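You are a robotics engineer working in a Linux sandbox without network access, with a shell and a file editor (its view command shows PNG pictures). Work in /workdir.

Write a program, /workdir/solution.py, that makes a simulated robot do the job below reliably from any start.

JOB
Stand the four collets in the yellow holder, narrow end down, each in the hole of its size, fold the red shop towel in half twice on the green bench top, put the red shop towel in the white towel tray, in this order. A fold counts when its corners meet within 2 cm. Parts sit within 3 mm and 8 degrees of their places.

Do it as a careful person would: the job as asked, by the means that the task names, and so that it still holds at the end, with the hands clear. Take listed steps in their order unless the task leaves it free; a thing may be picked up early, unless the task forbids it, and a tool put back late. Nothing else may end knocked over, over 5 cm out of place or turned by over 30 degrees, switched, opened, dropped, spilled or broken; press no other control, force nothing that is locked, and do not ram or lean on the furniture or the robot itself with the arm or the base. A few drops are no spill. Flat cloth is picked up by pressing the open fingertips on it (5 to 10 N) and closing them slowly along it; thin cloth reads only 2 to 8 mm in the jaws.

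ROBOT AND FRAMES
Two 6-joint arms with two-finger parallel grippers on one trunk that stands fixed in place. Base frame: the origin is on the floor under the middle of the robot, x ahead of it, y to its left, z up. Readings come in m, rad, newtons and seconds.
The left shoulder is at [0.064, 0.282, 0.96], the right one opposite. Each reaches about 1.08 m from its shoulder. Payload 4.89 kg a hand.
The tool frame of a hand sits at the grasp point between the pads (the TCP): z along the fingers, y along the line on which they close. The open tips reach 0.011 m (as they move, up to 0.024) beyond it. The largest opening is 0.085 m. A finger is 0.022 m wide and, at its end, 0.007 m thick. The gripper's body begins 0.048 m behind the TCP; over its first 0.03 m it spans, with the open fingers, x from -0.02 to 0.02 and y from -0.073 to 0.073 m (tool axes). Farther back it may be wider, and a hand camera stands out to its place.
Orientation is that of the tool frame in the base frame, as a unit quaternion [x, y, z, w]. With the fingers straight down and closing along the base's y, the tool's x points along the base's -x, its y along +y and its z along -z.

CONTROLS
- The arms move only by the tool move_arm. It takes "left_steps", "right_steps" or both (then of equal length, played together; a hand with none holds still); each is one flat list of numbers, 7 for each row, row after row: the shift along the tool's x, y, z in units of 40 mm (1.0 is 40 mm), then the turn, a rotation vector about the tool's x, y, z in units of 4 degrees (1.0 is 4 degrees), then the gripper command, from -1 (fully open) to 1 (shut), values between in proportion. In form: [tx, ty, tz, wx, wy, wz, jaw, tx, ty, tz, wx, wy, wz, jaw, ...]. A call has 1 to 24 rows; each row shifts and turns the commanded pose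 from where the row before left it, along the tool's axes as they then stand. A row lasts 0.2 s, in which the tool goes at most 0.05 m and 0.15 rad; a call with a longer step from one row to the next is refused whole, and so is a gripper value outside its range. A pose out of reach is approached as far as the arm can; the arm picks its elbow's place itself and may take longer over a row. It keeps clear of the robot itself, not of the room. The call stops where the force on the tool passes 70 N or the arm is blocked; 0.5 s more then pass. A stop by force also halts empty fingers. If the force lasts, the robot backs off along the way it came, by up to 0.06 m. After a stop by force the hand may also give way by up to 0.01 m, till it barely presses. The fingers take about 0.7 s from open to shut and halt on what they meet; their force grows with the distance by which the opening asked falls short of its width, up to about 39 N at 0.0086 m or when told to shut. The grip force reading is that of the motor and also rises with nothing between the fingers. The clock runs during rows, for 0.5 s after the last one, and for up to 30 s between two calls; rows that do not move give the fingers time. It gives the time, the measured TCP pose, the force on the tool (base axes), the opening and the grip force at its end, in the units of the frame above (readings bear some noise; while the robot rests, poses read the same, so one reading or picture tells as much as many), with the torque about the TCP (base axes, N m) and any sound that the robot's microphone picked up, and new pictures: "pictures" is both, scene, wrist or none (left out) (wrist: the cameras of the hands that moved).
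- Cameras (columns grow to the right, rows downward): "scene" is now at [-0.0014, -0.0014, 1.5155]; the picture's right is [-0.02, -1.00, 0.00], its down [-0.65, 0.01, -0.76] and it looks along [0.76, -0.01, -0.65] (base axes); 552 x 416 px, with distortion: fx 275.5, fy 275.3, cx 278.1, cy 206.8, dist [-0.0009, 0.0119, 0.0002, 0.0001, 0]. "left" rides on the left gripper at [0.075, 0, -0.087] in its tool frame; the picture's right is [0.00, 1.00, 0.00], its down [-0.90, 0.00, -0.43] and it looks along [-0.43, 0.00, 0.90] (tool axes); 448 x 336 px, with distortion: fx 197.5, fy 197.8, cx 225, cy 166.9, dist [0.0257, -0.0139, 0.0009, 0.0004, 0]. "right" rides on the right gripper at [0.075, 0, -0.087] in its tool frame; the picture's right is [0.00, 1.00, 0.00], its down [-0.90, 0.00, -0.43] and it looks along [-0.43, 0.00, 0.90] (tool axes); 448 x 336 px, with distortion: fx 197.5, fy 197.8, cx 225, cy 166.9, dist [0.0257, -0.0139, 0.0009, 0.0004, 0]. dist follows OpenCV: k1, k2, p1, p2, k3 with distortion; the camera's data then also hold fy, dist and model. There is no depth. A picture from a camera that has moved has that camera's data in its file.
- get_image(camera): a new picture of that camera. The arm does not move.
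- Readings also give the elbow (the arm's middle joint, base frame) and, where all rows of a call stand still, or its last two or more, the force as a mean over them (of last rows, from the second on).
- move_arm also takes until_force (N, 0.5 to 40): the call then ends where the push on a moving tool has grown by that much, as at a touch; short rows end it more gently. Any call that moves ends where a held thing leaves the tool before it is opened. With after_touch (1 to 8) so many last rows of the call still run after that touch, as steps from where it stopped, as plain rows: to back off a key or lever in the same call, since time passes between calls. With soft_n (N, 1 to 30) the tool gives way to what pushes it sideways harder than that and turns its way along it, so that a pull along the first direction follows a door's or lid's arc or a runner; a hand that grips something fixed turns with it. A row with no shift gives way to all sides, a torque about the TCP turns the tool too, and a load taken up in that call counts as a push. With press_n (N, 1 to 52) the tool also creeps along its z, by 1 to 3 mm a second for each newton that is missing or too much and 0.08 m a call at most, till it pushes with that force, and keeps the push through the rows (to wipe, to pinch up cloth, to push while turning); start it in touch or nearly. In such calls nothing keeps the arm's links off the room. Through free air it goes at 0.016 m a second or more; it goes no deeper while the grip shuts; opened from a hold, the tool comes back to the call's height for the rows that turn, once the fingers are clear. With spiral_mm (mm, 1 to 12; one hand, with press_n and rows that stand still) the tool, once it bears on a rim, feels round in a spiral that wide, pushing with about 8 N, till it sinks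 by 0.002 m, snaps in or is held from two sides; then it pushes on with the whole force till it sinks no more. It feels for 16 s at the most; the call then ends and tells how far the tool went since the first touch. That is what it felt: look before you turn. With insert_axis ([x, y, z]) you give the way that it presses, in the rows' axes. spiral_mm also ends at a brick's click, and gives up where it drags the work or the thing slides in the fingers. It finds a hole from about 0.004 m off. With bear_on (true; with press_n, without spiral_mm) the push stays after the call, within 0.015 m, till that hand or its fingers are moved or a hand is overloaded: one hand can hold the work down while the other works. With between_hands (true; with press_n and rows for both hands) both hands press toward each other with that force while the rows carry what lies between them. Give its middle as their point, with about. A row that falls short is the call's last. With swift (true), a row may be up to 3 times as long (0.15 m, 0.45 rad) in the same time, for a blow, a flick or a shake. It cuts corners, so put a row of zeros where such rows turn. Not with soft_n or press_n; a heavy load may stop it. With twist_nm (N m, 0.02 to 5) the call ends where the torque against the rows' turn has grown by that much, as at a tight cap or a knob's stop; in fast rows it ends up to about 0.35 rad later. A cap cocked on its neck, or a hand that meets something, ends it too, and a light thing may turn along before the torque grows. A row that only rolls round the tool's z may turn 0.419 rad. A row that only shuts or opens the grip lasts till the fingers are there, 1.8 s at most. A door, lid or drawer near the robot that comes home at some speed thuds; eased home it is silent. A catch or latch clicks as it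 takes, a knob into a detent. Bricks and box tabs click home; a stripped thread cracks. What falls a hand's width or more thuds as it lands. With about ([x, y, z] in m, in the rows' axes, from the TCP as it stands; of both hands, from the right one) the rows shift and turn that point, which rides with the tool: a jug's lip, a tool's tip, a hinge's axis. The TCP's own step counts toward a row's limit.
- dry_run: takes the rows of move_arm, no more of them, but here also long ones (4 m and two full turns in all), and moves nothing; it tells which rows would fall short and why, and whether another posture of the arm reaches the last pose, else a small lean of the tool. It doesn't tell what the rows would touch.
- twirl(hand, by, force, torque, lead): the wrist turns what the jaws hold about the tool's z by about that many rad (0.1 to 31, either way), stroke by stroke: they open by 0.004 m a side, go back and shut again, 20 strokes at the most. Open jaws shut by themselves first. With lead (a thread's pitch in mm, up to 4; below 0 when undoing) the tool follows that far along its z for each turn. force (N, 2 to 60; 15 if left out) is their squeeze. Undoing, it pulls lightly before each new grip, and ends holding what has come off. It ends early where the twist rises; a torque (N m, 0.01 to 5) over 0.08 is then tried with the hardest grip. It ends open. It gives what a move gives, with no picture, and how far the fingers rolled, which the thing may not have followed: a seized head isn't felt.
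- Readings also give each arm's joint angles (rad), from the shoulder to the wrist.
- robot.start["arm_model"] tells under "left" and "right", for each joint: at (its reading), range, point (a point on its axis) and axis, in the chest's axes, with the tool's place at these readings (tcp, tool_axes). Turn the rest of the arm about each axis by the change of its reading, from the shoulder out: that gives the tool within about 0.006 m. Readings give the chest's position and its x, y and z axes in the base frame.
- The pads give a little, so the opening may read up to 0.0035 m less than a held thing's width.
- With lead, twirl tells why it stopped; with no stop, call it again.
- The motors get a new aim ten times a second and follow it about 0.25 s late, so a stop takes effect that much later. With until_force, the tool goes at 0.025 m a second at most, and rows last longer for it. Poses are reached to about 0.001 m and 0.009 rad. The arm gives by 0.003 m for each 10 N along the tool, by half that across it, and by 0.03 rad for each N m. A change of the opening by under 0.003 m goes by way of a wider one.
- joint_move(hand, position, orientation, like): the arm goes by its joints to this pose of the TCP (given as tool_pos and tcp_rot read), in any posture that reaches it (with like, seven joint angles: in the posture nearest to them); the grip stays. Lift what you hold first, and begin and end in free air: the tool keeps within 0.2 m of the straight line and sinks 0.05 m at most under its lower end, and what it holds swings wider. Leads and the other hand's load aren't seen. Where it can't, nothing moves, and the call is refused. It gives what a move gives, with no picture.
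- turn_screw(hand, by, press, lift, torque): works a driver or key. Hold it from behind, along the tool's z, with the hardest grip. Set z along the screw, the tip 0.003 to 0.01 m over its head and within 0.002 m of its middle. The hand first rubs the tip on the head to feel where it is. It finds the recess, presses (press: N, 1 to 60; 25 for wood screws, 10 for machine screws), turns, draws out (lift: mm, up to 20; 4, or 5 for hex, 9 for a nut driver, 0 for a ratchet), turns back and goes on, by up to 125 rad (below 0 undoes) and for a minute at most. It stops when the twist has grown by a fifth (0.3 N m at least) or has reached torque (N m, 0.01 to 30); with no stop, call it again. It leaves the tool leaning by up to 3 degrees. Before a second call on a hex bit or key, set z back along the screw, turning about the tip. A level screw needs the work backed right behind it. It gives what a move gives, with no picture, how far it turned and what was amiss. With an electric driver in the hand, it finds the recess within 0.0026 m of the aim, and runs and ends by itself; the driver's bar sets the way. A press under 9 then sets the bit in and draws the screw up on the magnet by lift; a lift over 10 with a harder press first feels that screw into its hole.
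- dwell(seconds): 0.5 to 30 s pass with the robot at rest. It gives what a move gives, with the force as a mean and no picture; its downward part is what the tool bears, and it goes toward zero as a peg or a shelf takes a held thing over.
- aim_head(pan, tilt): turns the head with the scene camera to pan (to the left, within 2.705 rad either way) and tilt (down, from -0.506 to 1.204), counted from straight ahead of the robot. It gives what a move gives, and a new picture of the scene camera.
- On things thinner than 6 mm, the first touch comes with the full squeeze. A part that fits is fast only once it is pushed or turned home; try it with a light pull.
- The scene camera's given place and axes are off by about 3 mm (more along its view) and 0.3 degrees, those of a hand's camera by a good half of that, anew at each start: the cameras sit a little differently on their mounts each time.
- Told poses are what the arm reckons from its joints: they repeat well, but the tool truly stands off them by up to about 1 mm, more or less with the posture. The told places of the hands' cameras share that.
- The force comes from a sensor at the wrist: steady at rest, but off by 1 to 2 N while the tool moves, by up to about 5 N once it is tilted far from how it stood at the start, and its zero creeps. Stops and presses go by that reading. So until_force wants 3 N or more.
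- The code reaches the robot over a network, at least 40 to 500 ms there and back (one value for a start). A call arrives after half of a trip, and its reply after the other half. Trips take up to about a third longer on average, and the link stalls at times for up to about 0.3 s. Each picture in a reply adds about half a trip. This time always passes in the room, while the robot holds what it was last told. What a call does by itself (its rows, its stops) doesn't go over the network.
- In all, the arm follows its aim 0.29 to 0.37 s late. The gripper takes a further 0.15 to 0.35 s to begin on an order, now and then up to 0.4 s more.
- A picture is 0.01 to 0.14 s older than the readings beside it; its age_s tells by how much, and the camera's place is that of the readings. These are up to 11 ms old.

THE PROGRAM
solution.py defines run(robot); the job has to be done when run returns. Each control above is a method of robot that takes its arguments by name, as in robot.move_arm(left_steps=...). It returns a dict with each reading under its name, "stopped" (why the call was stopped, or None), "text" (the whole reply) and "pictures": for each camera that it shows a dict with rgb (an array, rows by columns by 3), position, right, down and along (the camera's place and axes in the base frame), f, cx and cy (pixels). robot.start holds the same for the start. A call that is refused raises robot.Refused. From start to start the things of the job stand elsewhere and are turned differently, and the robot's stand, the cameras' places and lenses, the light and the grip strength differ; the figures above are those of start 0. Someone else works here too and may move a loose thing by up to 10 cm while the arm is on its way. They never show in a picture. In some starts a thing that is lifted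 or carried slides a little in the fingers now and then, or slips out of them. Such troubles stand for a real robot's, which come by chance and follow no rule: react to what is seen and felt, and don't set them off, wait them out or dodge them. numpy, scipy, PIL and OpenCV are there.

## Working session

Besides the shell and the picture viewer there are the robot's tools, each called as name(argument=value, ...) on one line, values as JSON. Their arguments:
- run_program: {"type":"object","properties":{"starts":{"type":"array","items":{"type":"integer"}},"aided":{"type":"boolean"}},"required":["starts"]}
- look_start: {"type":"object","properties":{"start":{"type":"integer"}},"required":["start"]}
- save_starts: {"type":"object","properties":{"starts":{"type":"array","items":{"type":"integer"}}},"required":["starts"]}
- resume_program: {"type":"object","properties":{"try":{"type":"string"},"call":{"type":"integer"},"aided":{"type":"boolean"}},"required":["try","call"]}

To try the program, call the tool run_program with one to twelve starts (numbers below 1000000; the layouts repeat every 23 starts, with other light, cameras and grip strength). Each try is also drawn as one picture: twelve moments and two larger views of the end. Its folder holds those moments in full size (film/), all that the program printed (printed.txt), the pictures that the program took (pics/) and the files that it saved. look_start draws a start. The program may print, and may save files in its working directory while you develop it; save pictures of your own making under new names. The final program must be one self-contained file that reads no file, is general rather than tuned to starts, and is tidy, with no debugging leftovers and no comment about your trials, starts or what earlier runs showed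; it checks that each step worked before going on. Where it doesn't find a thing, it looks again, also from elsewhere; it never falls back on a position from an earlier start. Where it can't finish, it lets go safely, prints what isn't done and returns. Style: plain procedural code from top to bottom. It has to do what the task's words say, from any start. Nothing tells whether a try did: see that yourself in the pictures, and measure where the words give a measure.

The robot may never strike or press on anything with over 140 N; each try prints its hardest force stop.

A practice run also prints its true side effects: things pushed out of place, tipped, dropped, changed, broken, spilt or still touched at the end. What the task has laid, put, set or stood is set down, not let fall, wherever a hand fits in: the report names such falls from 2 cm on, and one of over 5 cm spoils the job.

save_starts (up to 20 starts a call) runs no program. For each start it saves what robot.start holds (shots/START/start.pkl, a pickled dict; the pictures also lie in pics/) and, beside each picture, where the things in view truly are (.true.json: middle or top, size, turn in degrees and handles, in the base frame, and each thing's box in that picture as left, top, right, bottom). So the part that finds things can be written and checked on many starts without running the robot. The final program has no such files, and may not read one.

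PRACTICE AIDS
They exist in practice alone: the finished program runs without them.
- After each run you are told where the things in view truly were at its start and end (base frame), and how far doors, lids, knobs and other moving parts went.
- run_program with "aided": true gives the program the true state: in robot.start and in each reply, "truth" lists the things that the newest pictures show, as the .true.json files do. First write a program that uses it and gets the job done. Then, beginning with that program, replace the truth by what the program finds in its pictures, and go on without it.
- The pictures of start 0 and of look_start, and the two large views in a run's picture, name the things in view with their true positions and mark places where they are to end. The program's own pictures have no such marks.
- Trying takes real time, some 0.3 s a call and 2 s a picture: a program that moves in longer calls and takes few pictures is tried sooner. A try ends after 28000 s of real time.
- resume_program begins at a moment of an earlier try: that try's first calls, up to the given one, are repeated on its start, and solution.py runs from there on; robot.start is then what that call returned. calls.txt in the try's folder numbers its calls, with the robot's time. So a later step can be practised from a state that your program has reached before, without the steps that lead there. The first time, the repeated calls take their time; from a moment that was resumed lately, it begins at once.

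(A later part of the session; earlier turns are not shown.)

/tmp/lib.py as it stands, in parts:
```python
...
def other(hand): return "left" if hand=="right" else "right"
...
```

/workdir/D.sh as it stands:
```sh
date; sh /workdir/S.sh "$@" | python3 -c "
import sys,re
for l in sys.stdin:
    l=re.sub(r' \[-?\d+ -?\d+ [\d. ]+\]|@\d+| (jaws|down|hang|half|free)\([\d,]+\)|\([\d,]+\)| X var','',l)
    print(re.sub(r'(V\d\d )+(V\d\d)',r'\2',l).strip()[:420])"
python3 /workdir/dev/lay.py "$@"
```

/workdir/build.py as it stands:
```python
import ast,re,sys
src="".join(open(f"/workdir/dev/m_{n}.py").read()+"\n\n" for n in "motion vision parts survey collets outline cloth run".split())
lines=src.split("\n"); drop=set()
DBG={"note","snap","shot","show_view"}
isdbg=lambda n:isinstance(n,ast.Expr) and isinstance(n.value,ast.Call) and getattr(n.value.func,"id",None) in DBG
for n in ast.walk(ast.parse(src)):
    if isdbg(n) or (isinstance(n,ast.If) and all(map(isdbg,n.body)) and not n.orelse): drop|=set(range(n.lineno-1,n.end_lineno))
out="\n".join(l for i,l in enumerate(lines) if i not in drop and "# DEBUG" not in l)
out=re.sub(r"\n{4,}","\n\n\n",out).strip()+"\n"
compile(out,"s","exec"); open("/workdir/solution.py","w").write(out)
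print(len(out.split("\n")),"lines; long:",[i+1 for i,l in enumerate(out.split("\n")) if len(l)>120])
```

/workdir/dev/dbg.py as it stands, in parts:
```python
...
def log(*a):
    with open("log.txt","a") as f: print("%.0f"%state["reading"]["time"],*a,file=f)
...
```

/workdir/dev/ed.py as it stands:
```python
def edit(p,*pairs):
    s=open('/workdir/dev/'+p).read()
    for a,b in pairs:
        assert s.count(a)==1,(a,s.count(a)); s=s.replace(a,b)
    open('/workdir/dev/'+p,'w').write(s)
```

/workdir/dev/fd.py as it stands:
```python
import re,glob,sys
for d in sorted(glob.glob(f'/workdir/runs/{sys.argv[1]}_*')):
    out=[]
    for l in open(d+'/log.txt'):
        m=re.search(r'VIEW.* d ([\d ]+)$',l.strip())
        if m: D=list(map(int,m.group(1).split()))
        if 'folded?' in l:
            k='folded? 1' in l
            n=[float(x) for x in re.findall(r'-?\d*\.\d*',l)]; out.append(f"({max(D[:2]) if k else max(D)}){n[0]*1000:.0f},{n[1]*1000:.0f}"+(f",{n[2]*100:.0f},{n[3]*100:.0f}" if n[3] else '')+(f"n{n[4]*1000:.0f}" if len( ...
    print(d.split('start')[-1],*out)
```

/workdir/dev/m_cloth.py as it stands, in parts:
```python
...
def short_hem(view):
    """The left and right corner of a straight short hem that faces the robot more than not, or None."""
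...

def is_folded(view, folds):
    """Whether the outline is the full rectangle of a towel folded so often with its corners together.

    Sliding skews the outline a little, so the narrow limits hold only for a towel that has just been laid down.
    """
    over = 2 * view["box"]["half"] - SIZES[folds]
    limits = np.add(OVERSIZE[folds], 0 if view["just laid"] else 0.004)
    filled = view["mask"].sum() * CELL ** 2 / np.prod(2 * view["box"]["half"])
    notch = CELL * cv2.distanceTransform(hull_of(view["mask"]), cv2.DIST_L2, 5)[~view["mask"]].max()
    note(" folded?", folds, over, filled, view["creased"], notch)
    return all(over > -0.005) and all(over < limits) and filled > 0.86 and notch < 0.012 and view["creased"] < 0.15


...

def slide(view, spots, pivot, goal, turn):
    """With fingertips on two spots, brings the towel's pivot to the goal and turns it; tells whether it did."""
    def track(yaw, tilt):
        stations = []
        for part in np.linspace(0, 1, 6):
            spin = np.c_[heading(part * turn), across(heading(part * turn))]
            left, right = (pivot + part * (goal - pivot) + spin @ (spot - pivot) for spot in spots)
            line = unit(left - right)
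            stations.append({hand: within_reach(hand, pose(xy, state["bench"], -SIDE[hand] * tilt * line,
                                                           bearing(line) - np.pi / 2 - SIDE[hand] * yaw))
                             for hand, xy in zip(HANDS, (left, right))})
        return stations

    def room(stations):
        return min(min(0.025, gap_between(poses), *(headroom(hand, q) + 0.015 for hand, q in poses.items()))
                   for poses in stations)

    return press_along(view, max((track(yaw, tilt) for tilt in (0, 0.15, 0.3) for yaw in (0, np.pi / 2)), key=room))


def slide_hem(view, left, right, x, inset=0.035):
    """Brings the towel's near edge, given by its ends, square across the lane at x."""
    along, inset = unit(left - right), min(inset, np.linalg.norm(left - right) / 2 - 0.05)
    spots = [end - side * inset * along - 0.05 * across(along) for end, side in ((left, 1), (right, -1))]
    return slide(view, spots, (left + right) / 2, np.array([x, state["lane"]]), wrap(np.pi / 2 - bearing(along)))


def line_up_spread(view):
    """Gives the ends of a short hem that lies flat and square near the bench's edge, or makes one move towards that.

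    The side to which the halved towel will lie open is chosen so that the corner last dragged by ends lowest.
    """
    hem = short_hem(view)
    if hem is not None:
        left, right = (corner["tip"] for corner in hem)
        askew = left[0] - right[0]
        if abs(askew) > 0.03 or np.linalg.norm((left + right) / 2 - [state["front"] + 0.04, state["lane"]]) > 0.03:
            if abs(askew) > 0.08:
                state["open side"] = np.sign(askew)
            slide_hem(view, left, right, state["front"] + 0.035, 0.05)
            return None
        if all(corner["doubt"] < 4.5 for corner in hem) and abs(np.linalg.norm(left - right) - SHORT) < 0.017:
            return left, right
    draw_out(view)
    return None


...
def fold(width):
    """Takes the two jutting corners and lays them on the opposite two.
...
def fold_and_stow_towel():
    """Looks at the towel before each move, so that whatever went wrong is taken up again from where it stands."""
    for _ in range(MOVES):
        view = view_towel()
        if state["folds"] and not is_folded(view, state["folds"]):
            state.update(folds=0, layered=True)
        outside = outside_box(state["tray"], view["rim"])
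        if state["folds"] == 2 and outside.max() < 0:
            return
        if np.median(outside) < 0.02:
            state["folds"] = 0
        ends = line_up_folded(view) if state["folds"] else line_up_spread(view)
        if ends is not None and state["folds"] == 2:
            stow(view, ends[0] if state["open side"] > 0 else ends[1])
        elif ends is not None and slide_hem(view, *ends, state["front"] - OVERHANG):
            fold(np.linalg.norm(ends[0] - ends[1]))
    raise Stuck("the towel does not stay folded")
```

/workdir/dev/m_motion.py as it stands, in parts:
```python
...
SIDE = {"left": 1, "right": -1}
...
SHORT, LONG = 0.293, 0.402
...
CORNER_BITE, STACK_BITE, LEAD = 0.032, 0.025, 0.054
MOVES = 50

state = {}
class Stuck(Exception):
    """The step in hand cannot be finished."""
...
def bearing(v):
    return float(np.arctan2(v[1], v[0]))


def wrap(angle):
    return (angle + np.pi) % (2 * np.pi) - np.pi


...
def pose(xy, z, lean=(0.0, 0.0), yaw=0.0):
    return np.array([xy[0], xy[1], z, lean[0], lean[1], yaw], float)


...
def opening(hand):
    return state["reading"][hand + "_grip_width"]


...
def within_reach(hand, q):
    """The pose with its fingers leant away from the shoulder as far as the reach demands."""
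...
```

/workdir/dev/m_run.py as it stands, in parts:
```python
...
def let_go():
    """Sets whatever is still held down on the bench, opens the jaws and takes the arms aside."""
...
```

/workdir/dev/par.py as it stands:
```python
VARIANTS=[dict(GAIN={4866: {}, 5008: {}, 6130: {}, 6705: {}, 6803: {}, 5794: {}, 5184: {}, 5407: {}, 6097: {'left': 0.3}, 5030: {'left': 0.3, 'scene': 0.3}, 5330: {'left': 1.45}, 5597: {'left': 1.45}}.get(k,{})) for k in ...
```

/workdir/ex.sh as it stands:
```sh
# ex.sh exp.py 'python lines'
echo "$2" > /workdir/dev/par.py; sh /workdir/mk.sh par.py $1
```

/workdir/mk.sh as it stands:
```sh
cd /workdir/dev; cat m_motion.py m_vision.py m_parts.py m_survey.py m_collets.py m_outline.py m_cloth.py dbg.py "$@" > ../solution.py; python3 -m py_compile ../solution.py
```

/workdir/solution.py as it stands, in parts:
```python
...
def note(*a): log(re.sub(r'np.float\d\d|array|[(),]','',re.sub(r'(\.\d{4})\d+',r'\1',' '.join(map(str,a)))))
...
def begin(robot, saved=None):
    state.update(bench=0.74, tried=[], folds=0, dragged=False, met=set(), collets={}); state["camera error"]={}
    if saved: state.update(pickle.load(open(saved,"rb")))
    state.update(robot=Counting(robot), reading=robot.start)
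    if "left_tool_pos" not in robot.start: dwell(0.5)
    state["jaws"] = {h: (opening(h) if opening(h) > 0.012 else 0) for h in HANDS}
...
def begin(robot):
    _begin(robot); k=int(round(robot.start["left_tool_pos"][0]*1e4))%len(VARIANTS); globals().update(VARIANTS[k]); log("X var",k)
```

```bash
cd /workdir; python3 build.py; sh D.sh 066 | head -13; python3 dev/fd.py 066 | cut -c1-230; grep "   T\|VIEW" runs/066_start5157/log.txt | tail -16 | cut -c1-170; grep "lane\|tray" runs/066_start{5050,5012,5016,5003}/log.txt | cut -c15-
```

```text
1603 lines; long: []
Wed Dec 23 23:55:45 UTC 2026
066_start2314 4866 V10 follow [-0.002 0.003] 0.0 4241.0 V11 DONE t 547
066_start5003 6097 V10 follow [-0.005 0.006] 0.0 4924.0 V11 DONE t 547
066_start5010 5030 V10 follow [-0.004 0.001] 0.0 4802.0 V11 DONE t 551
066_start5012 5330 !!80:slip right tiny [ !!219:slip right large  !!286:slip V09 follow [-0.003 0.002] -5.5511e-17 4306.0 V10 DONE t 725
066_start5016 5597 V09 follow [-0. 0.003] 0.0 4846.0 V10 DONE t 527
066_start5017 6803 V10 follow [-0. 0.002] 0.0 5407.0 V11 DONE t 534
066_start5021 6130 !!121:slip V10 follow [-0.005 -0.003] -5.5511e-17 1577.0 V11 DONE t 563
066_start5050 5008 V07 pinchr8.0/4 V10 pinchr3.9/9 V11 pinchr2.1/16 V19 follow [-0.001 0.004] 0.0 5809.0 V20 DONE t 940
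066_start5068 6705 !!184:stopped in row 3 left hand: it sank and bears again or is held from tw spiral [ 0.001 -0. 0. -0.009 -0.005 0.017] [-0.4 -2.5 0.3] V10 follow [0.001 0.003] 0.0 3647.0 V11 DONE t 629
066_start5114 5184 V10 follow [-0.002 0.003] 0.0 4388.0 V11 DONE t 661
066_start5124 5407 !!191:slip V12 follow [-0.002 0.002] 0.0 6594.0 V13 DONE t 790
066_start5157 5794 V10 follow [0. 0.003] 6.9388e-18 4080.0 V11 DONE t 545
2314 (4)2,9,98,2n3 (4)3,7n3 (5)3,7n4 (12)10,5,98,2n2 (12)11,2n2 (11)10,6n3 (11)15,6,97,2n3
5003 (3)6,8,98,6n4 (3)5,9n3 (2)5,8n4 (11)11,5,97,5n3 (11)10,4n3 (10)12,6n3 (7)15,7,95,2n3
5010 (8)3,5,97,5n3 (8)1,8n4 (7)2,6n3 (13)12,2,97,4n3 (14)11,3n2 (10)8,4n4 (9)12,6,96,2n3
5012 (11)6,7,97,2n4 (10)7,8n6 (11)5,8n4 (11)14,4,96,8n3 (10)13,5n3 (11)7,5n3 (13)12,5,97,2n3
5016 (7)5,10,96,2n4 (7)5,9n4 (7)4,7n5 (6)13,2,95,2n4 (7)12,1n4 (7)10,3n4 (11)14,1,97,2n3
5017 (6)0,4,98,2n3 (6)3,2n3 (6)-0,4n4 (5)10,-0,98,1n2 (6)11,1n3 (5)7,2n4 (9)10,1,97,1n3
5021 (6)6,8,97,8n4 (7)5,6n3 (6)5,6n3 (6)14,4,97,8n3 (6)13,4n2 (6)13,3n4 (10)15,6,97,7n3
5050 (17)7,9,96,7n6 (16)10,6n6 (17)6,5n4 (31)21,1,92,29n4 (7)4,6,97,5n3 (7)5,5n2 (8)1,5n3 (11)12,1,97,4n3 (11)13,2n2 (11)10,3n4 (13)10,-1,97,1n3
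5068 (5)3,6,97,2n3 (5)2,7n4 (5)1,6n4 (7)10,2,96,2n3 (7)10,3n2 (7)7,3n4 (10)10,3,97,2n3
5114 (5)3,7,98,3n3 (5)5,8n3 (4)4,7n4 (6)10,2,98,3n3 (7)11,2n2 (7)9,3n3 (10)15,6,96,2n3
5124 (24)1,12,97,17n4 (34)2,20,96,6n4 (263)5,21,91,12n17 (4)4,7,98,2n4 (3)7,7n3 (4)4,8n3 (11)9,5,99,4n2 (12)8,2n2 (11)9,3n3 (6)9,7,97,2n2
5157 (12)7,9,96,2n4 (13)6,9n3 (15)9,10n4 (16)15,1,95,8n3 (18)13,2n3 (17)12,4n3 (19)18,3,96,2n4
331 VIEW 05 call 175 area 0.51 [300. 210.] 638,-150,4 632,139,3 624,144,1 626,-151,1 d 12 10 289 295 294 290
348 VIEW 06 call 186 area 0.51 [299. 210.] 840,-164,4 632,39,3 622,36,1 832,-174,1 d 13 11 291 297 296 292
365 VIEW 07 call 197 area 0.52 [302. 211.] 944,-85,5 655,-87,3 650,-96,1 946,-99,1 d 15 10 289 296 294 291
391    T jaws 879,-95,5 587,-91,6 583,-100,5 881,-108,1 d 14 10 292 298 296 295
398    T target 832,-96,5 709,-91,131 708,-100,138 834,-110,1 d 15 11 176 186 182 181
404    T down 841,-95,6 813,-102,39 814,-111,46 843,-109,1 d 15 11 44 54 51 49
408    T free 841,-96,3 838,-103,3 839,-112,4 843,-109,1 d 13 9 8 6 16 8
410 VIEW 08 call 231 area 0.26 [216. 147.] 841,-96,3 838,-103,3 839,-112,4 843,-109,1 d 13 9 8 6 16 8
427 VIEW 09 call 242 area 0.26 [214. 149.] 750,-110,3 742,-114,3 736,-121,4 742,-121,1 d 14 9 9 7 18 7
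444 VIEW 10 call 253 area 0.25 [213. 150.] 670,-69,3 662,-66,3 653,-67,4 656,-72,1 d 14 9 9 7 17 9
479    T jaws 582,-8,16 578,-1,19 570,5,24 574,1,19 d 12 11 9 8 19 4
498    T hang 890,-269,303 886,-263,309 882,-258,318 884,-264,314 d 13 11 9 7 20 5
512    T down 703,-397,36 696,-393,40 688,-391,49 692,-395,43 d 13 12 9 8 21 5
516    T half 692,-406,7 685,-402,7 673,-401,7 677,-412,5 d 16 12 8 12 20 13
523    T free 692,-406,7 685,-402,7 674,-401,7 677,-412,5 d 16 11 8 12 19 13
536 VIEW 11 call 295 area 0.27 [219. 150.] 692,-406,7 685,-402,7 674,-401,7 677,-412,5 d 16 11 8 12 19 13
5050/log.txt:56 tray [[ 0.82  -0.473] [ 0.817 -0.475]]
5050/log.txt:59 lane -0.0505 0.6100 0.7406
5012/log.txt:58 tray [[ 0.918 -0.421] [ 0.92  -0.423]]
5012/log.txt:61 lane -0.0043 0.6070 0.7408
5016/log.txt:56 tray [[ 0.914 -0.458] [ 0.915 -0.462]]
5016/log.txt:59 lane -0.0510 0.6105 0.7402
5003/log.txt:57 tray [[ 0.94  -0.407] [ 0.941 -0.407]]
5003/log.txt:60 lane -0.0039 0.6085 0.7399Exception ignored on flushing sys.stdout:
BrokenPipeError: [Errno 32] Broken pipe
```

```bash
cd /workdir; grep "VIEW\|folded\|gripped\|T free\|T jaws\| tip" runs/066_start5124/log.txt | sed -n 4,44p | cut -c1-140; cat cr.sh; sh cr.sh 066_start5124
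```

```text
335    T jaws 924,-82,1 989,75,1 584,168,10 585,-84,7 d 339 416 170 252 422 434
345 gripped [0.0017 27.8 0.002 3.2]
360  tip [0.645 0.177] [[0.64  0.195] 1.0]
360  tip [ 0.645 -0.098] [[ 0.624 -0.098] 1.5]
365  tip [0.64  0.186] [[0.64  0.195] 0.7]
365  tip [ 0.625 -0.089] [[ 0.624 -0.098] 0.6]
372    T free 628,-100,1 639,194,1 636,177,3 635,-77,4 d 24 17 294 254 277 271
374 VIEW 04 call 208 area 0.51 [294. 213.] 628,-100,1 639,194,1 636,177,3 635,-77,4 d 24 17 294 254 277 271
374  folded? 1 [0.001 0.012] 0.9666 0.1682 0.0045
405    T jaws 583,-106,3 585,186,6 583,170,9 591,-84,5 d 23 16 292 254 276 270
407 gripped [0.0025 27.8 0.002 27.9]
423  tip [0.645 0.184] []
423  tip [ 0.645 -0.106] []
427  tip [0.645 0.184] []
427  tip [ 0.645 -0.106] []
435    T free 636,-107,1 636,189,1 640,167,3 658,-82,5 d 34 22 296 250 274 272
437 VIEW 05 call 246 area 0.53 [295. 221.] 636,-107,1 636,189,1 640,167,3 658,-82,5 d 34 22 296 250 274 272
437  folded? 1 [0.002 0.02 ] 0.9628 0.0618 0.0042
468    T jaws 583,-108,3 584,184,7 588,162,6 608,-85,6 d 34 22 292 248 270 270
470 gripped [0.0025 27.7 0.002 27.6]
485  tip [0.645 0.186] []
485  tip [ 0.645 -0.107] []
489  tip [0.645 0.186] []
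489  tip [ 0.645 -0.107] []
501    T free 643,-110,1 637,186,1 659,168,15 769,121,1 d 263 32 296 120 279 147
504 VIEW 06 call 284 area 0.51 [298. 222.] 643,-110,1 637,186,1 659,168,15 769,121,1 d 263 32 296 120 279 147
504  folded? 1 [0.005 0.021] 0.9130 0.1223 0.0173
534    T jaws 585,-109,2 584,185,7 608,166,9 721,116,1 d 263 31 294 124 276 154
544 gripped [0.002 3.5 0.002 28.1]
560  tip [0.645 0.186] [[0.642 0.191] 1.0]
560  tip [ 0.645 -0.108] [[ 0.639 -0.104] 0.1]
564  tip [0.642 0.19 ] [[0.641 0.19 ] 0.8]
564  tip [ 0.639 -0.104] [[ 0.639 -0.104] 0.1]
572    T free 639,-104,1 640,189,3 640,192,1 641,-105,1 d 2 4 293 297 296 294
574 VIEW 07 call 325 area 0.52 [297. 208.] 639,-104,1 640,189,3 640,192,1 641,-105,1 d 2 4 293 297 296 294
574  folded? 1 [0.004 0.007] 0.9846 0.0198 0.0045
592 VIEW 08 call 336 area 0.52 [300. 208.] 621,5,1 828,215,3 830,216,1 622,2,1 d 3 3 295 298 297 296
592  folded? 1 [0.007 0.007] 0.9732 0.0 0.0032
608 VIEW 09 call 347 area 0.52 [297. 209.] 651,139,1 944,143,3 947,143,1 649,136,1 d 4 4 293 298 296 295
608  folded? 1 [0.004 0.008] 0.9801 0.0 0.003
635    T jaws 585,140,6 879,139,3 882,139,1 583,137,6 d 4 4 294 299 297 296
# cr.sh dirs... : stack their crops
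python3 - "$@" <<'P'
import cv2,numpy as np,sys,glob
cv2.imwrite('/workdir/v/a.png',np.vstack([cv2.imread(f) for a in sys.argv[1:] for f in sorted(glob.glob(f'/workdir/runs/{a}/crops.png' if '_' in a else f'/workdir/runs/{a}*/crops.png'))]))
P
```

View /workdir/v/a.png

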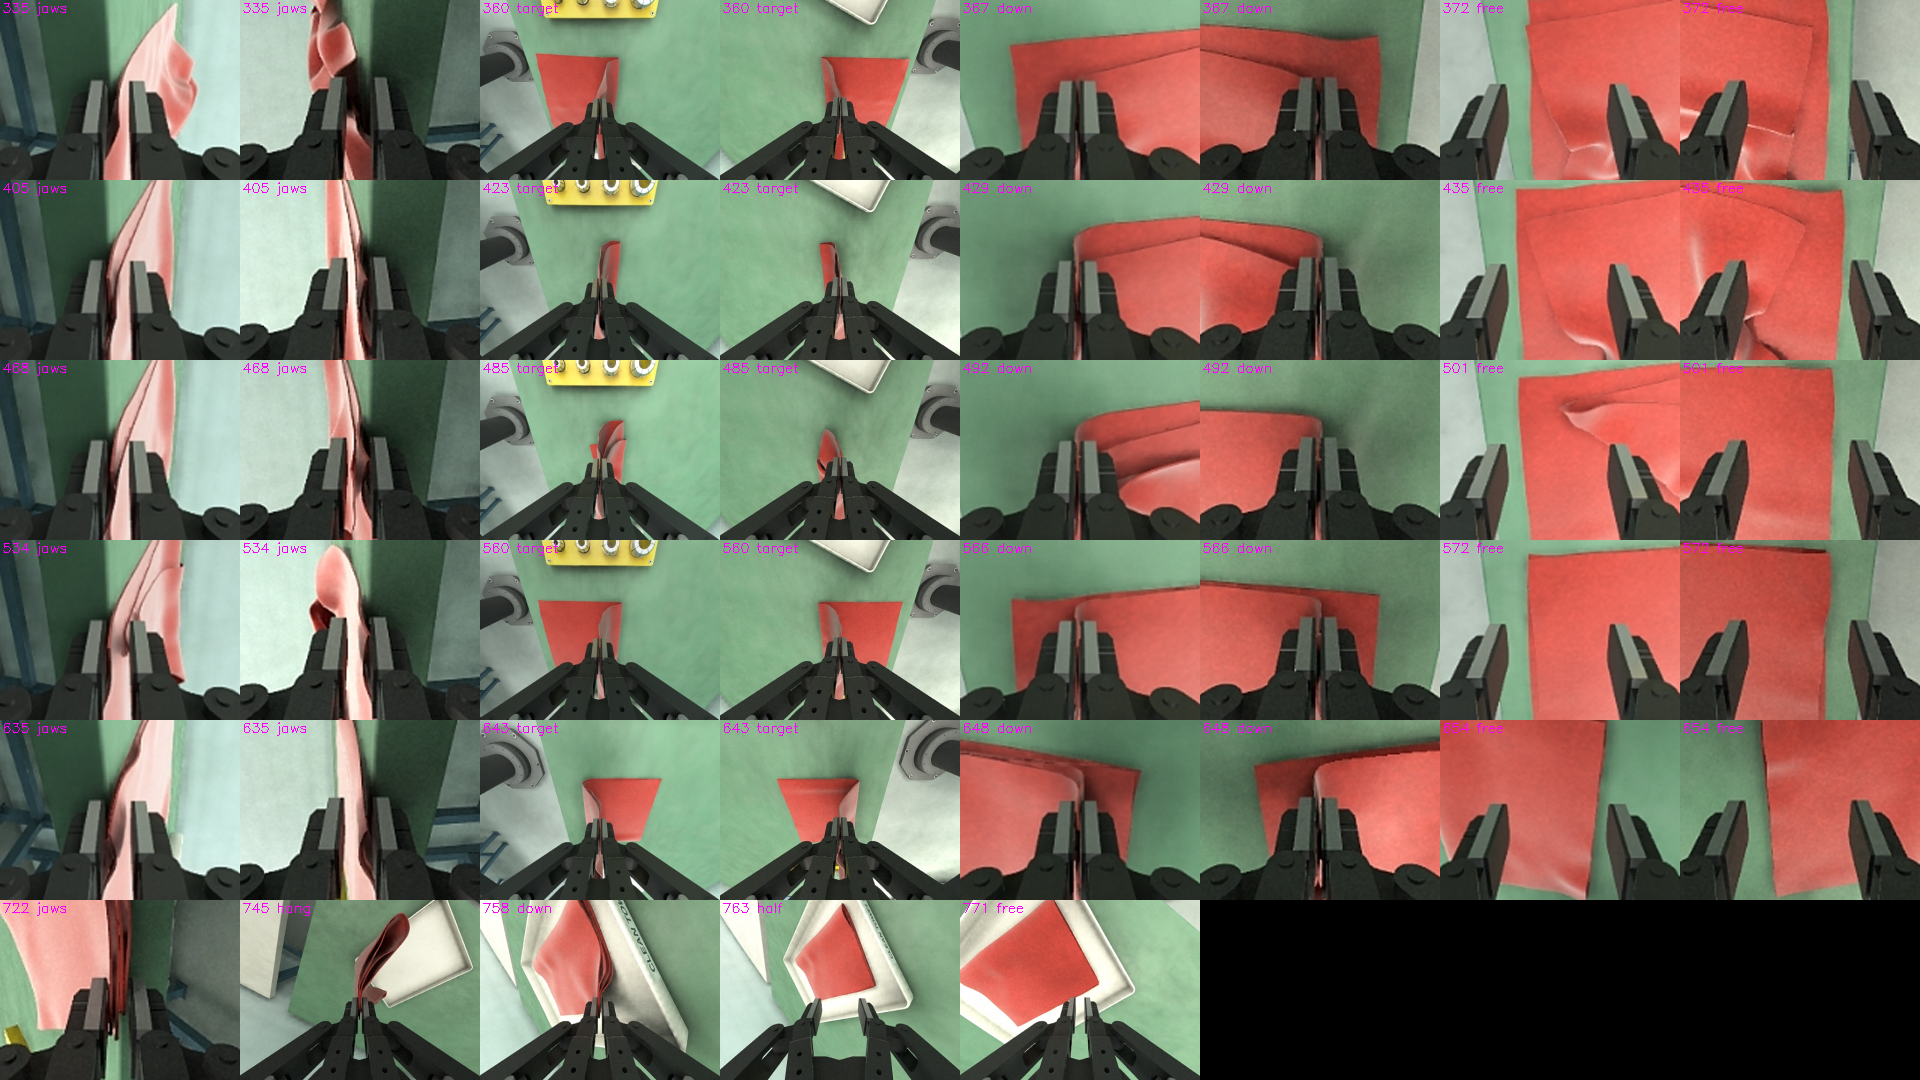

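```bash
cd /workdir; grep "VIEW 0[23]\|slide" runs/066_start5124/log.txt | sed -n 2,5p | cut -c1-170; python3 - <<'E'
import glob,re,cv2,numpy as np
out=[]
for f in sorted(glob.glob('/workdir/runs/0[56]*/log.txt')):
    L=open(f).read().split('\n'); last=None; rec=None
    for l in L:
        m=re.search(r' d ([\d ]+)$',l.strip()); D=list(map(int,m.group(1).split())) if m else None
        if D and ('VIEW' in l or 'T jaws' in l):
            C=np.array([list(map(int,c)) for c in re.findall(r'(-?\d+),(-?\d+),(-?\d+)',l)]); k=2 if C[:2,0].sum()<C[2:,0].sum() else 3
            if 'VIEW' in l: last=D[k]
            else: rec=(last,D[k],k)
        if 'T free' in l and rec:
            out.append('%s:%d>%d>%d(%d)'%(f.split('start')[1].split('/')[0],rec[0],rec[1],D[rec[2]],max(D[:2]))); break
print(' '.join(out))
ims=[cv2.imread(f'/workdir/runs/066_start{s}/ov_{v}.png') for s,v in((5124,'03'),(5050,'03'),(5050,'04'),(5050,'07'))]
cv2.imwrite('/workdir/v/a.png',np.hstack(ims))
E
grep "VIEW 0[3-7]\|T free\|T jaws\|T down\|gripped" runs/066_start5050/log.txt | sed -n 3,16p | cut -c1-130
```

```text
279 VIEW 02 call 156 area 0.54 [341. 287.] 910,-66,1 1054,-44,1 915,196,1 651,74,1 d 294 277 146 291 262 420
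298 slide [[-0.197  0.005  0.     0.136 -0.088  1.142] [-0.024 -0.106  0.    -0.136  0.088  1.142]] [0.0032 0.0041]
303 VIEW 03 call 167 area 0.65 [410. 269.] 909,-76,1 1034,34,1 645,183,1 643,-95,1 d 267 417 167 278 370 412
319 slide [[-0.062 -0.005  0.     0.     0.     0.013] [-0.06  -0.005  0.     0.     0.     0.013]] [0.0013 0.0017]
51:8>7>12(16) 51:8>7>12(11) 51:8>6>12(14) 51:8>7>11(12) 51:290>289>290(13) 55:291>288>289(5) 57:291>289>291(8) 58:292>289>287(7) 59:290>283>288(11) 60:294>288>290(6) 61:291>290>289(10) 62:293>290>291(11) 63:293>289>292(5) 64:292>289>290(10) 65:291>288>292(6) 66:290>288>291(9) 2314:294>288>290(4) 5003:293>289>292(3) 5010:293>286>287(8) 5012:295>282>290(11) 5016:292>289>291(7) 5017:293>287>290(6) 5021:294>291>292(6) 5050:289>278>282(17) 5068:293>287>291(5) 5114:293>287>290(5) 5124:278>252>254(24) 5157:293>283>289(12)
257 gripped [0.0021 15.4 0.0021 28.9]
279    T down 631,-221,1 625,75,1 653,67,24 658,-209,35 d 45 37 296 276 290 288
284    T free 630,-221,1 625,75,1 641,71,3 634,-211,4 d 11 17 296 282 292 286
287 VIEW 04 call 157 area 0.51 [300. 210.] 630,-221,1 625,75,1 641,71,3 634,-211,4 d 11 17 296 282 292 286
305 VIEW 05 call 168 area 0.51 [303. 207.] 623,-87,1 831,124,1 840,111,3 633,-83,3 d 11 16 296 284 294 286
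322 VIEW 06 call 179 area 0.50 [299. 206.] 649,46,1 946,52,1 944,35,3 659,42,4 d 11 17 297 285 295 287
348    T jaws 584,53,2 882,55,1 880,39,3 594,48,5 d 12 16 298 286 296 288
358 gripped [0.0023 28.9 0.0028 13.6]
369    T down 829,67,45 858,55,1 855,38,3 826,63,33 d 13 17 54 49 57 46
374    T free 853,69,3 858,55,1 855,38,3 848,63,2 d 8 17 15 26 31 13
377 VIEW 07 call 216 area 0.26 [222. 147.] 853,69,3 858,55,1 855,38,3 848,63,2 d 8 17 15 26 31 13
496    T jaws 726,-15,3 674,-43,7 723,-8,1 743,-27,3 d 21 61 59 28 8 71
498 gripped [0.0028 18.1]
665    T jaws 585,-192,6 586,97,2 992,74,1 993,-203,1 d 408 407 289 277 486 506
```

View /workdir/v/a.png

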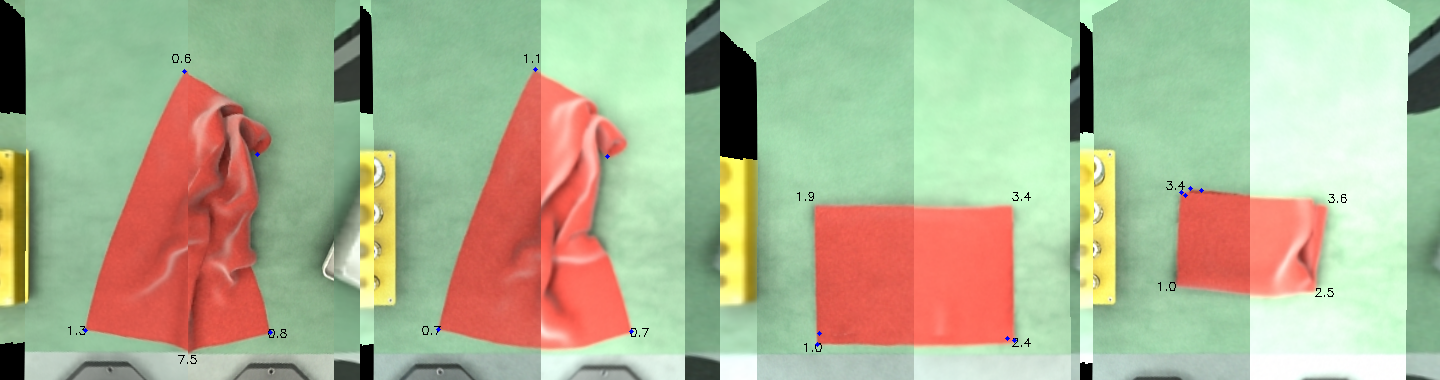

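```bash
cd /workdir/dev && cp ../solution.py final_066.py && python3 - <<'E'
from ed import edit
edit('m_cloth.py',
('''def is_folded(view, folds):''','''def hem_slack(hem):
    """How much cloth lies in ridges just behind the hem, told by how its corners point towards each other."""
    left, right = (corner["tip"] + 0.05 * np.sqrt(2) * corner["inward"] for corner in hem)
    return np.clip(SHORT - 0.1 - np.linalg.norm(left - right), 0, 0.04)


def is_folded(view, folds):'''),
('''def slide(view, spots, pivot, goal, turn):
    """With fingertips on two spots, brings the towel's pivot to the goal and turns it; tells whether it did."""
''','''def slide(view, spots, pivot, goal, turn, spread=0.0):
    """With fingertips on two spots, brings the towel's pivot to the goal and turns it; tells whether it did."""
'''),
('''            stations.append({hand: within_reach(hand, pose(xy, state["bench"], -SIDE[hand] * tilt * line,
''','''            left, right = left + part * spread / 2 * line, right - part * spread / 2 * line
            stations.append({hand: within_reach(hand, pose(xy, state["bench"], -SIDE[hand] * tilt * line,
'''),
('''    """Brings the towel's near edge, given by its ends, square across the lane at x."""''',
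 '''    """Brings the towel's near edge, given by its ends, square across the lane at x; a single hem is drawn taut."""'''),
('''    return slide(view, spots, (left + right) / 2, np.array([x, state["lane"]]), wrap(np.pi / 2 - bearing(along)))
''','''    spread = 0 if state["folds"] else hem_slack(short_hem(view)) + TAUT
    note(" spread", spread)
    return slide(view, spots, (left + right) / 2, np.array([x, state["lane"]]), wrap(np.pi / 2 - bearing(along)), spread)
'''),
('''    hem = short_hem(view)
    if hem is not None:''','''    hem = short_hem(view)
    if hem is not None and (state["dragged"] or not state["layered"]):'''),
('''            fold(np.linalg.norm(ends[0] - ends[1]))''','''            fold(np.linalg.norm(ends[0] - ends[1]) if state["folds"] else SHORT)'''))
edit('m_motion.py',('MOVES = 50','TAUT = 0.002\nMOVES = 50'))
E
cat > e26.py <<'E'
_stow=line_up_folded
def line_up_folded(view):
    if state["folds"]>=UPTO: raise Stuck("enough")
    return _stow(view)
def run(robot):
    import glob
    begin(robot); t=state["reading"]["time"]; f=min(SAVED,key=lambda k:abs(SAVED[k]-t))
    begin(robot,"/workdir/runs/"+f); state["laid"]=LAID
    try: fold_and_stow_towel(); note("DONE")
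    except Stuck as e: note("STUCK",e)
E
cd ..; for s in 066_start5124 066_start5050 066_start5157 066_start5012 054_start59 054_start62; do grep "VIEW 0[1-4]" runs/$s/log.txt | awk -v s=$s '{printf "%s t%s V%s c%s a%s; ", s,$1,$3,$5,$7}'; echo; done
```

```text
066_start5124 t259 V01 c146 a0.33; 066_start5124 t279 V02 c156 a0.54; 066_start5124 t303 V03 c167 a0.65; 066_start5124 t374 V04 c208 a0.51; 
066_start5050 t171 V01 c97 a0.28; 066_start5050 t196 V02 c108 a0.55; 066_start5050 t220 V03 c119 a0.64; 066_start5050 t287 V04 c157 a0.51; 
066_start5157 t157 V01 c87 a0.23; 066_start5157 t179 V02 c98 a0.40; 066_start5157 t240 V03 c123 a0.90; 066_start5157 t261 V04 c134 a0.94; 
066_start5012 t326 V01 c165 a0.23; 066_start5012 t400 V02 c194 a0.97; 066_start5012 t422 V03 c205 a0.93; 066_start5012 t496 V04 c246 a0.51; 
054_start59 t156 V01 c87 a0.29; 054_start59 t180 V02 c98 a0.55; 054_start59 t203 V03 c109 a0.66; 054_start59 t264 V04 c147 a0.51; 
054_start62 t191 V01 c87 a0.24; 054_start62 t215 V02 c97 a0.39; 054_start62 t285 V03 c122 a0.84; 054_start62 t311 V04 c133 a0.86; 
```

```bash
cd /workdir; sh ex.sh e26.py 'UPTO=2; LAID=[]; SAVED={"066_start5124/state_02.pkl":279,"066_start5050/state_02.pkl":196,"066_start5157/state_03.pkl":240,"066_start5012/state_02.pkl":400,"054_start59/state_02.pkl":180}'; cat > dev/hem.py <<'E'
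import glob,re,sys,numpy as np
for a in sys.argv[1:]:
  for f in sorted(glob.glob(f'/workdir/runs/{a}*/log.txt')):
    out=[]; first=True
    for l in open(f):
        m=re.search(r' d ([\d ]+)$',l.strip()); D=list(map(int,m.group(1).split())) if m else None
        if ' spread' in l and first: out.append('+%.0f'%(1000*float(l.split()[-1])))
        if D and first and ('VIEW' in l or 'T jaws' in l):
            C=np.array([list(map(int,c)) for c in re.findall(r'(-?\d+),(-?\d+),(-?\d+)',l)]); k=2 if C[:2,0].sum()<C[2:,0].sum() else 3
            out.append(('V' if 'VIEW' in l else 'j')+str(D[k]))
        if 'T free' in l:
            out=out[-5:] if first else out
            out.append('laid%d(%d)'%(D[k],max(D[:2])) if first else '(%d)'%max(D if max(D)<150 else D[:2])); first=False
    print(f.split('/')[3],' '.join(out))
E
```

```text
(no output)
```

resume_program(try="066_start5124", call=156, aided=true)

```text
start 5124: the program ran to its end; ended at 459 s after 111 calls; force stops 0; side effects: none; picture: runs/067_start5124/film.png
truly, at the start (base frame, m): large collet middle [0.757, 0.229, 0.763], turned 123.0 degrees; medium collet middle [0.926, 0.413, 0.76], turned 175.0 degrees; small collet middle [0.778, 0.498, 0.757], turned -77.0 degrees; tiny collet middle [0.732, 0.347, 0.756], turned 135.0 degrees; red shop towel middle [0.915, -0.02, 0.757], its own corners [[0.912, -0.066, 0.741], [1.027, -0.073, 0.777], [1.039, 0.062, 0.741], [0.775, 0.072, 0.741]], 34% lying open; white towel tray top [0.817, -0.337, 0.744], turned -115.0 degrees
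truly, at the end (base frame, m): large collet middle [0.875, 0.3, 0.769], turned -147.0 degrees; medium collet middle [0.82, 0.299, 0.766], turned 62.0 degrees; small collet middle [0.767, 0.3, 0.763], turned -76.0 degrees; tiny collet middle [0.722, 0.3, 0.762], turned 134.0 degrees; red shop towel middle [0.775, 0.042, 0.745], its own corners [[0.845, 0.143, 0.747], [0.841, 0.145, 0.741], [0.842, 0.136, 0.743], [0.845, 0.14, 0.744]], 27% lying open; green bench top top [0.97, 0.0, 0.74], turned -90.0 degrees; white towel tray top [0.817, -0.337, 0.744], turned -115.0 degrees; white towel tray middle [0.817, -0.337, 0.755], turned -115.0 degrees
```

resume_program(try="066_start5050", call=108, aided=true)

```text
start 5050: the program ran to its end; ended at 427 s after 133 calls; force stops 0; side effects: none; picture: runs/068_start5050/film.png
truly, at the start (base frame, m): large collet middle [0.932, 0.243, 0.763], turned -145.0 degrees; medium collet middle [0.801, 0.274, 0.76], turned -90.0 degrees; small collet middle [0.796, 0.355, 0.757], turned -126.0 degrees; tiny collet middle [0.711, 0.323, 0.756], turned 5.0 degrees; red shop towel middle [0.952, -0.097, 0.758], its own corners [[0.932, -0.147, 0.741], [1.036, -0.187, 0.776], [1.064, -0.088, 0.741], [0.845, 0.009, 0.741]], 31% lying open; white towel tray top [0.819, -0.473, 0.744], turned -117.0 degrees
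truly, at the end (base frame, m): large collet middle [0.875, 0.201, 0.769], turned 155.0 degrees; medium collet middle [0.82, 0.201, 0.766], turned 35.0 degrees; small collet middle [0.768, 0.2, 0.763], turned -67.0 degrees; tiny collet middle [0.722, 0.201, 0.762], turned -55.0 degrees; red shop towel middle [0.77, -0.054, 0.744], its own corners [[0.832, -0.158, 0.742], [0.839, -0.156, 0.743], [0.838, -0.153, 0.749], [0.836, -0.154, 0.741]], 26% lying open; green bench top top [0.97, -0.1, 0.74], turned -90.0 degrees; white towel tray top [0.819, -0.473, 0.744], turned -117.0 degrees
```

resume_program(try="066_start5157", call=123, aided=true)

```text
start 5157: the program ran to its end; ended at 403 s after 108 calls; force stops 0; side effects: none; picture: runs/069_start5157/film.png
truly, at the start (base frame, m): large collet middle [0.929, 0.417, 0.763], turned 61.0 degrees; medium collet middle [0.966, 0.35, 0.76], turned 91.0 degrees; small collet middle [0.701, 0.311, 0.757], turned -153.0 degrees; tiny collet middle [0.849, 0.327, 0.756], turned -30.0 degrees; red shop towel middle [0.947, 0.004, 0.76], its own corners [[0.93, -0.048, 0.741], [1.032, -0.095, 0.777], [0.982, -0.041, 0.769], [0.861, 0.135, 0.741]], 25% lying open; green bench top top [0.97, -0.05, 0.74], turned -90.0 degrees; white towel tray top [0.783, -0.327, 0.744], turned -92.0 degrees; white towel tray middle [0.783, -0.327, 0.755], turned -92.0 degrees
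truly, at the end (base frame, m): large collet middle [0.875, 0.25, 0.769], turned 61.0 degrees; medium collet middle [0.819, 0.251, 0.766], turned 45.0 degrees; small collet middle [0.767, 0.25, 0.763], turned -107.0 degrees; tiny collet middle [0.722, 0.25, 0.762], turned -75.0 degrees; red shop towel middle [0.77, 0.0, 0.744], its own corners [[0.835, -0.1, 0.742], [0.843, -0.1, 0.744], [0.843, -0.097, 0.746], [0.835, -0.098, 0.741]], 26% lying open; green bench top top [0.97, -0.05, 0.74], turned -90.0 degrees; white towel tray top [0.783, -0.327, 0.744], turned -92.0 degrees; white towel tray middle [0.783, -0.327, 0.755], turned -92.0 degrees
```

```bash
cd /workdir; python3 dev/hem.py 067 068 069
```

```text
067_start5124 V291 +28 V295 +13 j287 laid290(8) (9)
068_start5050 V293 +11 V296 +7 j293 laid291(5) (10)
069_start5157 V281 +11 V293 +4 j292 laid291(5) (9)
```

```bash
cd /workdir; sh ex.sh e26.py 'UPTO=2; LAID=[np.array([0.64,0.18]),np.array([0.625,-0.085])]; SAVED={"066_start5124/state_04.pkl":374}'; awk '$2>283 && $2<300' runs/066_start5157/calls.txt | tr '\n' ';'; grep -m1 " grip " runs/066_start5157/log.txt;  awk '$2>70 && $2<80' runs/066_start5157/calls.txt | tr '\n' ';'; grep -m3 gripped runs/066_start5157/log.txt; awk '$2>300 && $2<316' runs/066_start5157/calls.txt | tr '\n' ';'
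```

```text
144 284.5 s move_arm;145 285.9 s move_arm;146 288.4 s move_arm;147 291.0 s move_arm;148 292.5 s move_arm;149 292.6 s get_image;150 292.6 s get_image;151 298.8 s move_arm;152 299.9 s move_arm;74  grip 0.0199 37.3 [-1.1 -0.4  1. ]
35 70.6 s move_arm;36 72.2 s move_arm;37 73.9 s move_arm;38 77.1 s move_arm;212 gripped [0.0018 37.1]
302 gripped [0.0021 8.8 0.0021 8.3]
394 gripped [0.0024 37.5 0.0024 38.6]
153 301.1 s move_arm;154 302.2 s move_arm;155 306.0 s move_arm;156 308.7 s move_arm;157 313.5 s move_arm;
```

resume_program(try="066_start5124", call=208, aided=true)

```text
start 5124: the program ran to its end; ended at 467 s after 62 calls; force stops 0; side effects: none; picture: runs/070_start5124/film.png
truly, at the start (base frame, m): large collet middle [0.757, 0.229, 0.763], turned 123.0 degrees; medium collet middle [0.926, 0.413, 0.76], turned 175.0 degrees; small collet middle [0.778, 0.498, 0.757], turned -77.0 degrees; tiny collet middle [0.732, 0.347, 0.756], turned 135.0 degrees; red shop towel middle [0.915, -0.02, 0.757], its own corners [[0.912, -0.066, 0.741], [1.027, -0.073, 0.777], [1.039, 0.062, 0.741], [0.775, 0.072, 0.741]], 34% lying open; white towel tray top [0.817, -0.337, 0.744], turned -115.0 degrees
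truly, at the end (base frame, m): large collet middle [0.875, 0.3, 0.769], turned -147.0 degrees; medium collet middle [0.82, 0.299, 0.766], turned 62.0 degrees; small collet middle [0.767, 0.3, 0.763], turned -76.0 degrees; tiny collet middle [0.722, 0.3, 0.762], turned 134.0 degrees; red shop towel middle [0.769, 0.049, 0.747], its own corners [[0.839, 0.153, 0.746], [0.838, 0.153, 0.741], [0.821, 0.155, 0.743], [0.822, 0.146, 0.744]], 26% lying open; green bench top top [0.97, 0.0, 0.74], turned -90.0 degrees; white towel tray top [0.817, -0.337, 0.744], turned -115.0 degrees; white towel tray middle [0.817, -0.337, 0.755], turned -115.0 degrees
```

```bash
cd /workdir; sh S.sh 070; python3 dev/hem.py 070
```

```text
070_start5124 V01@3(24,17) [1 12 0.97 0.123 0.0045] V02@14(25,17) [4 8 0.97 0 0.0032] V03@25(25,17) [4 8 0.96 0 0.0047] jaws(23,17) down(51) free(18) V04@62(18) [10 -2 0.96 0.0947 0.006] STUCK enough t 467
070_start5124 V294 V296 V296 +0 j296 laid5(18)
```

```bash
cd /workdir; sed -i 's/view\["creased"\] < 0.15/view["creased"] < 0.11/' dev/m_cloth.py; sh ex.sh e26.py 'UPTO=2; LAID=[np.array([0.64,0.18]),np.array([0.625,-0.085])]; SAVED={"066_start5124/state_04.pkl":374}'
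```

```text
(no output)
```

resume_program(try="066_start5124", call=208, aided=true)

```text
start 5124: the program ran to its end; ended at 591 s after 125 calls; force stops 0; side effects: none; picture: runs/071_start5124/film.png
truly, at the start (base frame, m): large collet middle [0.757, 0.229, 0.763], turned 123.0 degrees; medium collet middle [0.926, 0.413, 0.76], turned 175.0 degrees; small collet middle [0.778, 0.498, 0.757], turned -77.0 degrees; tiny collet middle [0.732, 0.347, 0.756], turned 135.0 degrees; red shop towel middle [0.915, -0.02, 0.757], its own corners [[0.912, -0.066, 0.741], [1.027, -0.073, 0.777], [1.039, 0.062, 0.741], [0.775, 0.072, 0.741]], 34% lying open; white towel tray top [0.817, -0.337, 0.744], turned -115.0 degrees
truly, at the end (base frame, m): large collet middle [0.875, 0.3, 0.769], turned -147.0 degrees; medium collet middle [0.82, 0.299, 0.766], turned 62.0 degrees; small collet middle [0.767, 0.3, 0.763], turned -76.0 degrees; tiny collet middle [0.722, 0.3, 0.762], turned 134.0 degrees; red shop towel middle [0.772, 0.037, 0.744], its own corners [[0.837, -0.064, 0.742], [0.844, -0.064, 0.743], [0.844, -0.061, 0.745], [0.838, -0.062, 0.741]], 28% lying open; green bench top top [0.97, 0.0, 0.74], turned -90.0 degrees; white towel tray top [0.817, -0.337, 0.744], turned -115.0 degrees; white towel tray middle [0.817, -0.337, 0.755], turned -115.0 degrees
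```

```bash
cd /workdir; sh S.sh 071; cat > dev/e27.py <<'E'
def run(robot):
    begin(robot,SAVED); note("held",opening("left"),opening("right"),state["jaws"]); let_go(); note("DONE")
E
echo 'SAVED="/workdir/runs/066_start5157/state_04.pkl"' > dev/par.py; sh mk.sh par.py m_run.py e27.py
```

```text
071_start5124 V01@3(24,17) [1 12 0.97 0.132 0.0045] pinchl2.5/15 V02@20 V03@31 free(2,5) V04@69(2,5) [5 7 0.98 0.0216 0.0021] V05@80(2,4) [4 7 0.98 0 0.0021] V06@91(2,5) [4 8 0.98 0 0.003] jaws(3,5) down(48) free(8) V07@125(8) [8 4 0.99 0.0206 0.0015] STUCK enough t 590
```

resume_program(try="066_start5157", call=156, aided=true)

```text
start 5157: the program ran to its end; ended at 330 s after 8 calls; force stops 0; side effects: none; picture: runs/072_start5157/film.png
truly, at the start (base frame, m): large collet middle [0.929, 0.417, 0.763], turned 61.0 degrees; medium collet middle [0.966, 0.35, 0.76], turned 91.0 degrees; small collet middle [0.701, 0.311, 0.757], turned -153.0 degrees; tiny collet middle [0.849, 0.327, 0.756], turned -30.0 degrees; red shop towel middle [0.947, 0.004, 0.76], its own corners [[0.93, -0.048, 0.741], [1.032, -0.095, 0.777], [0.982, -0.041, 0.769], [0.861, 0.135, 0.741]], 25% lying open; green bench top top [0.97, -0.05, 0.74], turned -90.0 degrees; white towel tray top [0.783, -0.327, 0.744], turned -92.0 degrees; white towel tray middle [0.783, -0.327, 0.755], turned -92.0 degrees
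truly, at the end (base frame, m): large collet middle [0.875, 0.25, 0.769], turned 61.0 degrees; medium collet middle [0.819, 0.251, 0.766], turned 45.0 degrees; small collet middle [0.767, 0.25, 0.763], turned -107.0 degrees; tiny collet middle [0.722, 0.25, 0.762], turned -75.0 degrees; red shop towel middle [0.813, 0.001, 0.743], its own corners [[0.774, -0.145, 0.744], [0.789, 0.148, 0.751], [0.796, 0.144, 0.741], [0.81, -0.147, 0.741]], 32% lying open; green bench top top [0.97, -0.05, 0.74], turned -90.0 degrees; white towel tray top [0.783, -0.327, 0.744], turned -92.0 degrees
```

resume_program(try="066_start5157", call=38, aided=true)

```text
start 5157: the program ran to its end; ended at 84 s after 3 calls; force stops 0; side effects: none; picture: runs/073_start5157/film.png
truly, at the start (base frame, m): large collet middle [0.929, 0.417, 0.763], turned 61.0 degrees; medium collet middle [0.966, 0.35, 0.76], turned 91.0 degrees; small collet middle [0.701, 0.311, 0.757], turned -153.0 degrees; tiny collet middle [0.849, 0.327, 0.756], turned -30.0 degrees; red shop towel middle [0.947, 0.004, 0.76], its own corners [[0.93, -0.048, 0.741], [1.032, -0.095, 0.777], [0.982, -0.041, 0.769], [0.861, 0.135, 0.741]], 25% lying open; green bench top top [0.97, -0.05, 0.74], turned -90.0 degrees; white towel tray top [0.783, -0.327, 0.744], turned -92.0 degrees; white towel tray middle [0.783, -0.327, 0.755], turned -92.0 degrees
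truly, at the end (base frame, m): large collet middle [0.929, 0.417, 0.763], turned 61.0 degrees; medium collet middle [0.966, 0.35, 0.76], turned 91.0 degrees; small collet middle [0.701, 0.311, 0.757], turned -153.0 degrees; tiny collet middle [0.718, 0.252, 0.769], turned -111.0 degrees; red shop towel middle [0.947, 0.004, 0.76], its own corners [[0.93, -0.048, 0.741], [1.032, -0.095, 0.777], [0.982, -0.041, 0.769], [0.861, 0.135, 0.741]], 25% lying open; green bench top top [0.97, -0.05, 0.74], turned -90.0 degrees; white towel tray top [0.783, -0.327, 0.744], turned -92.0 degrees
```

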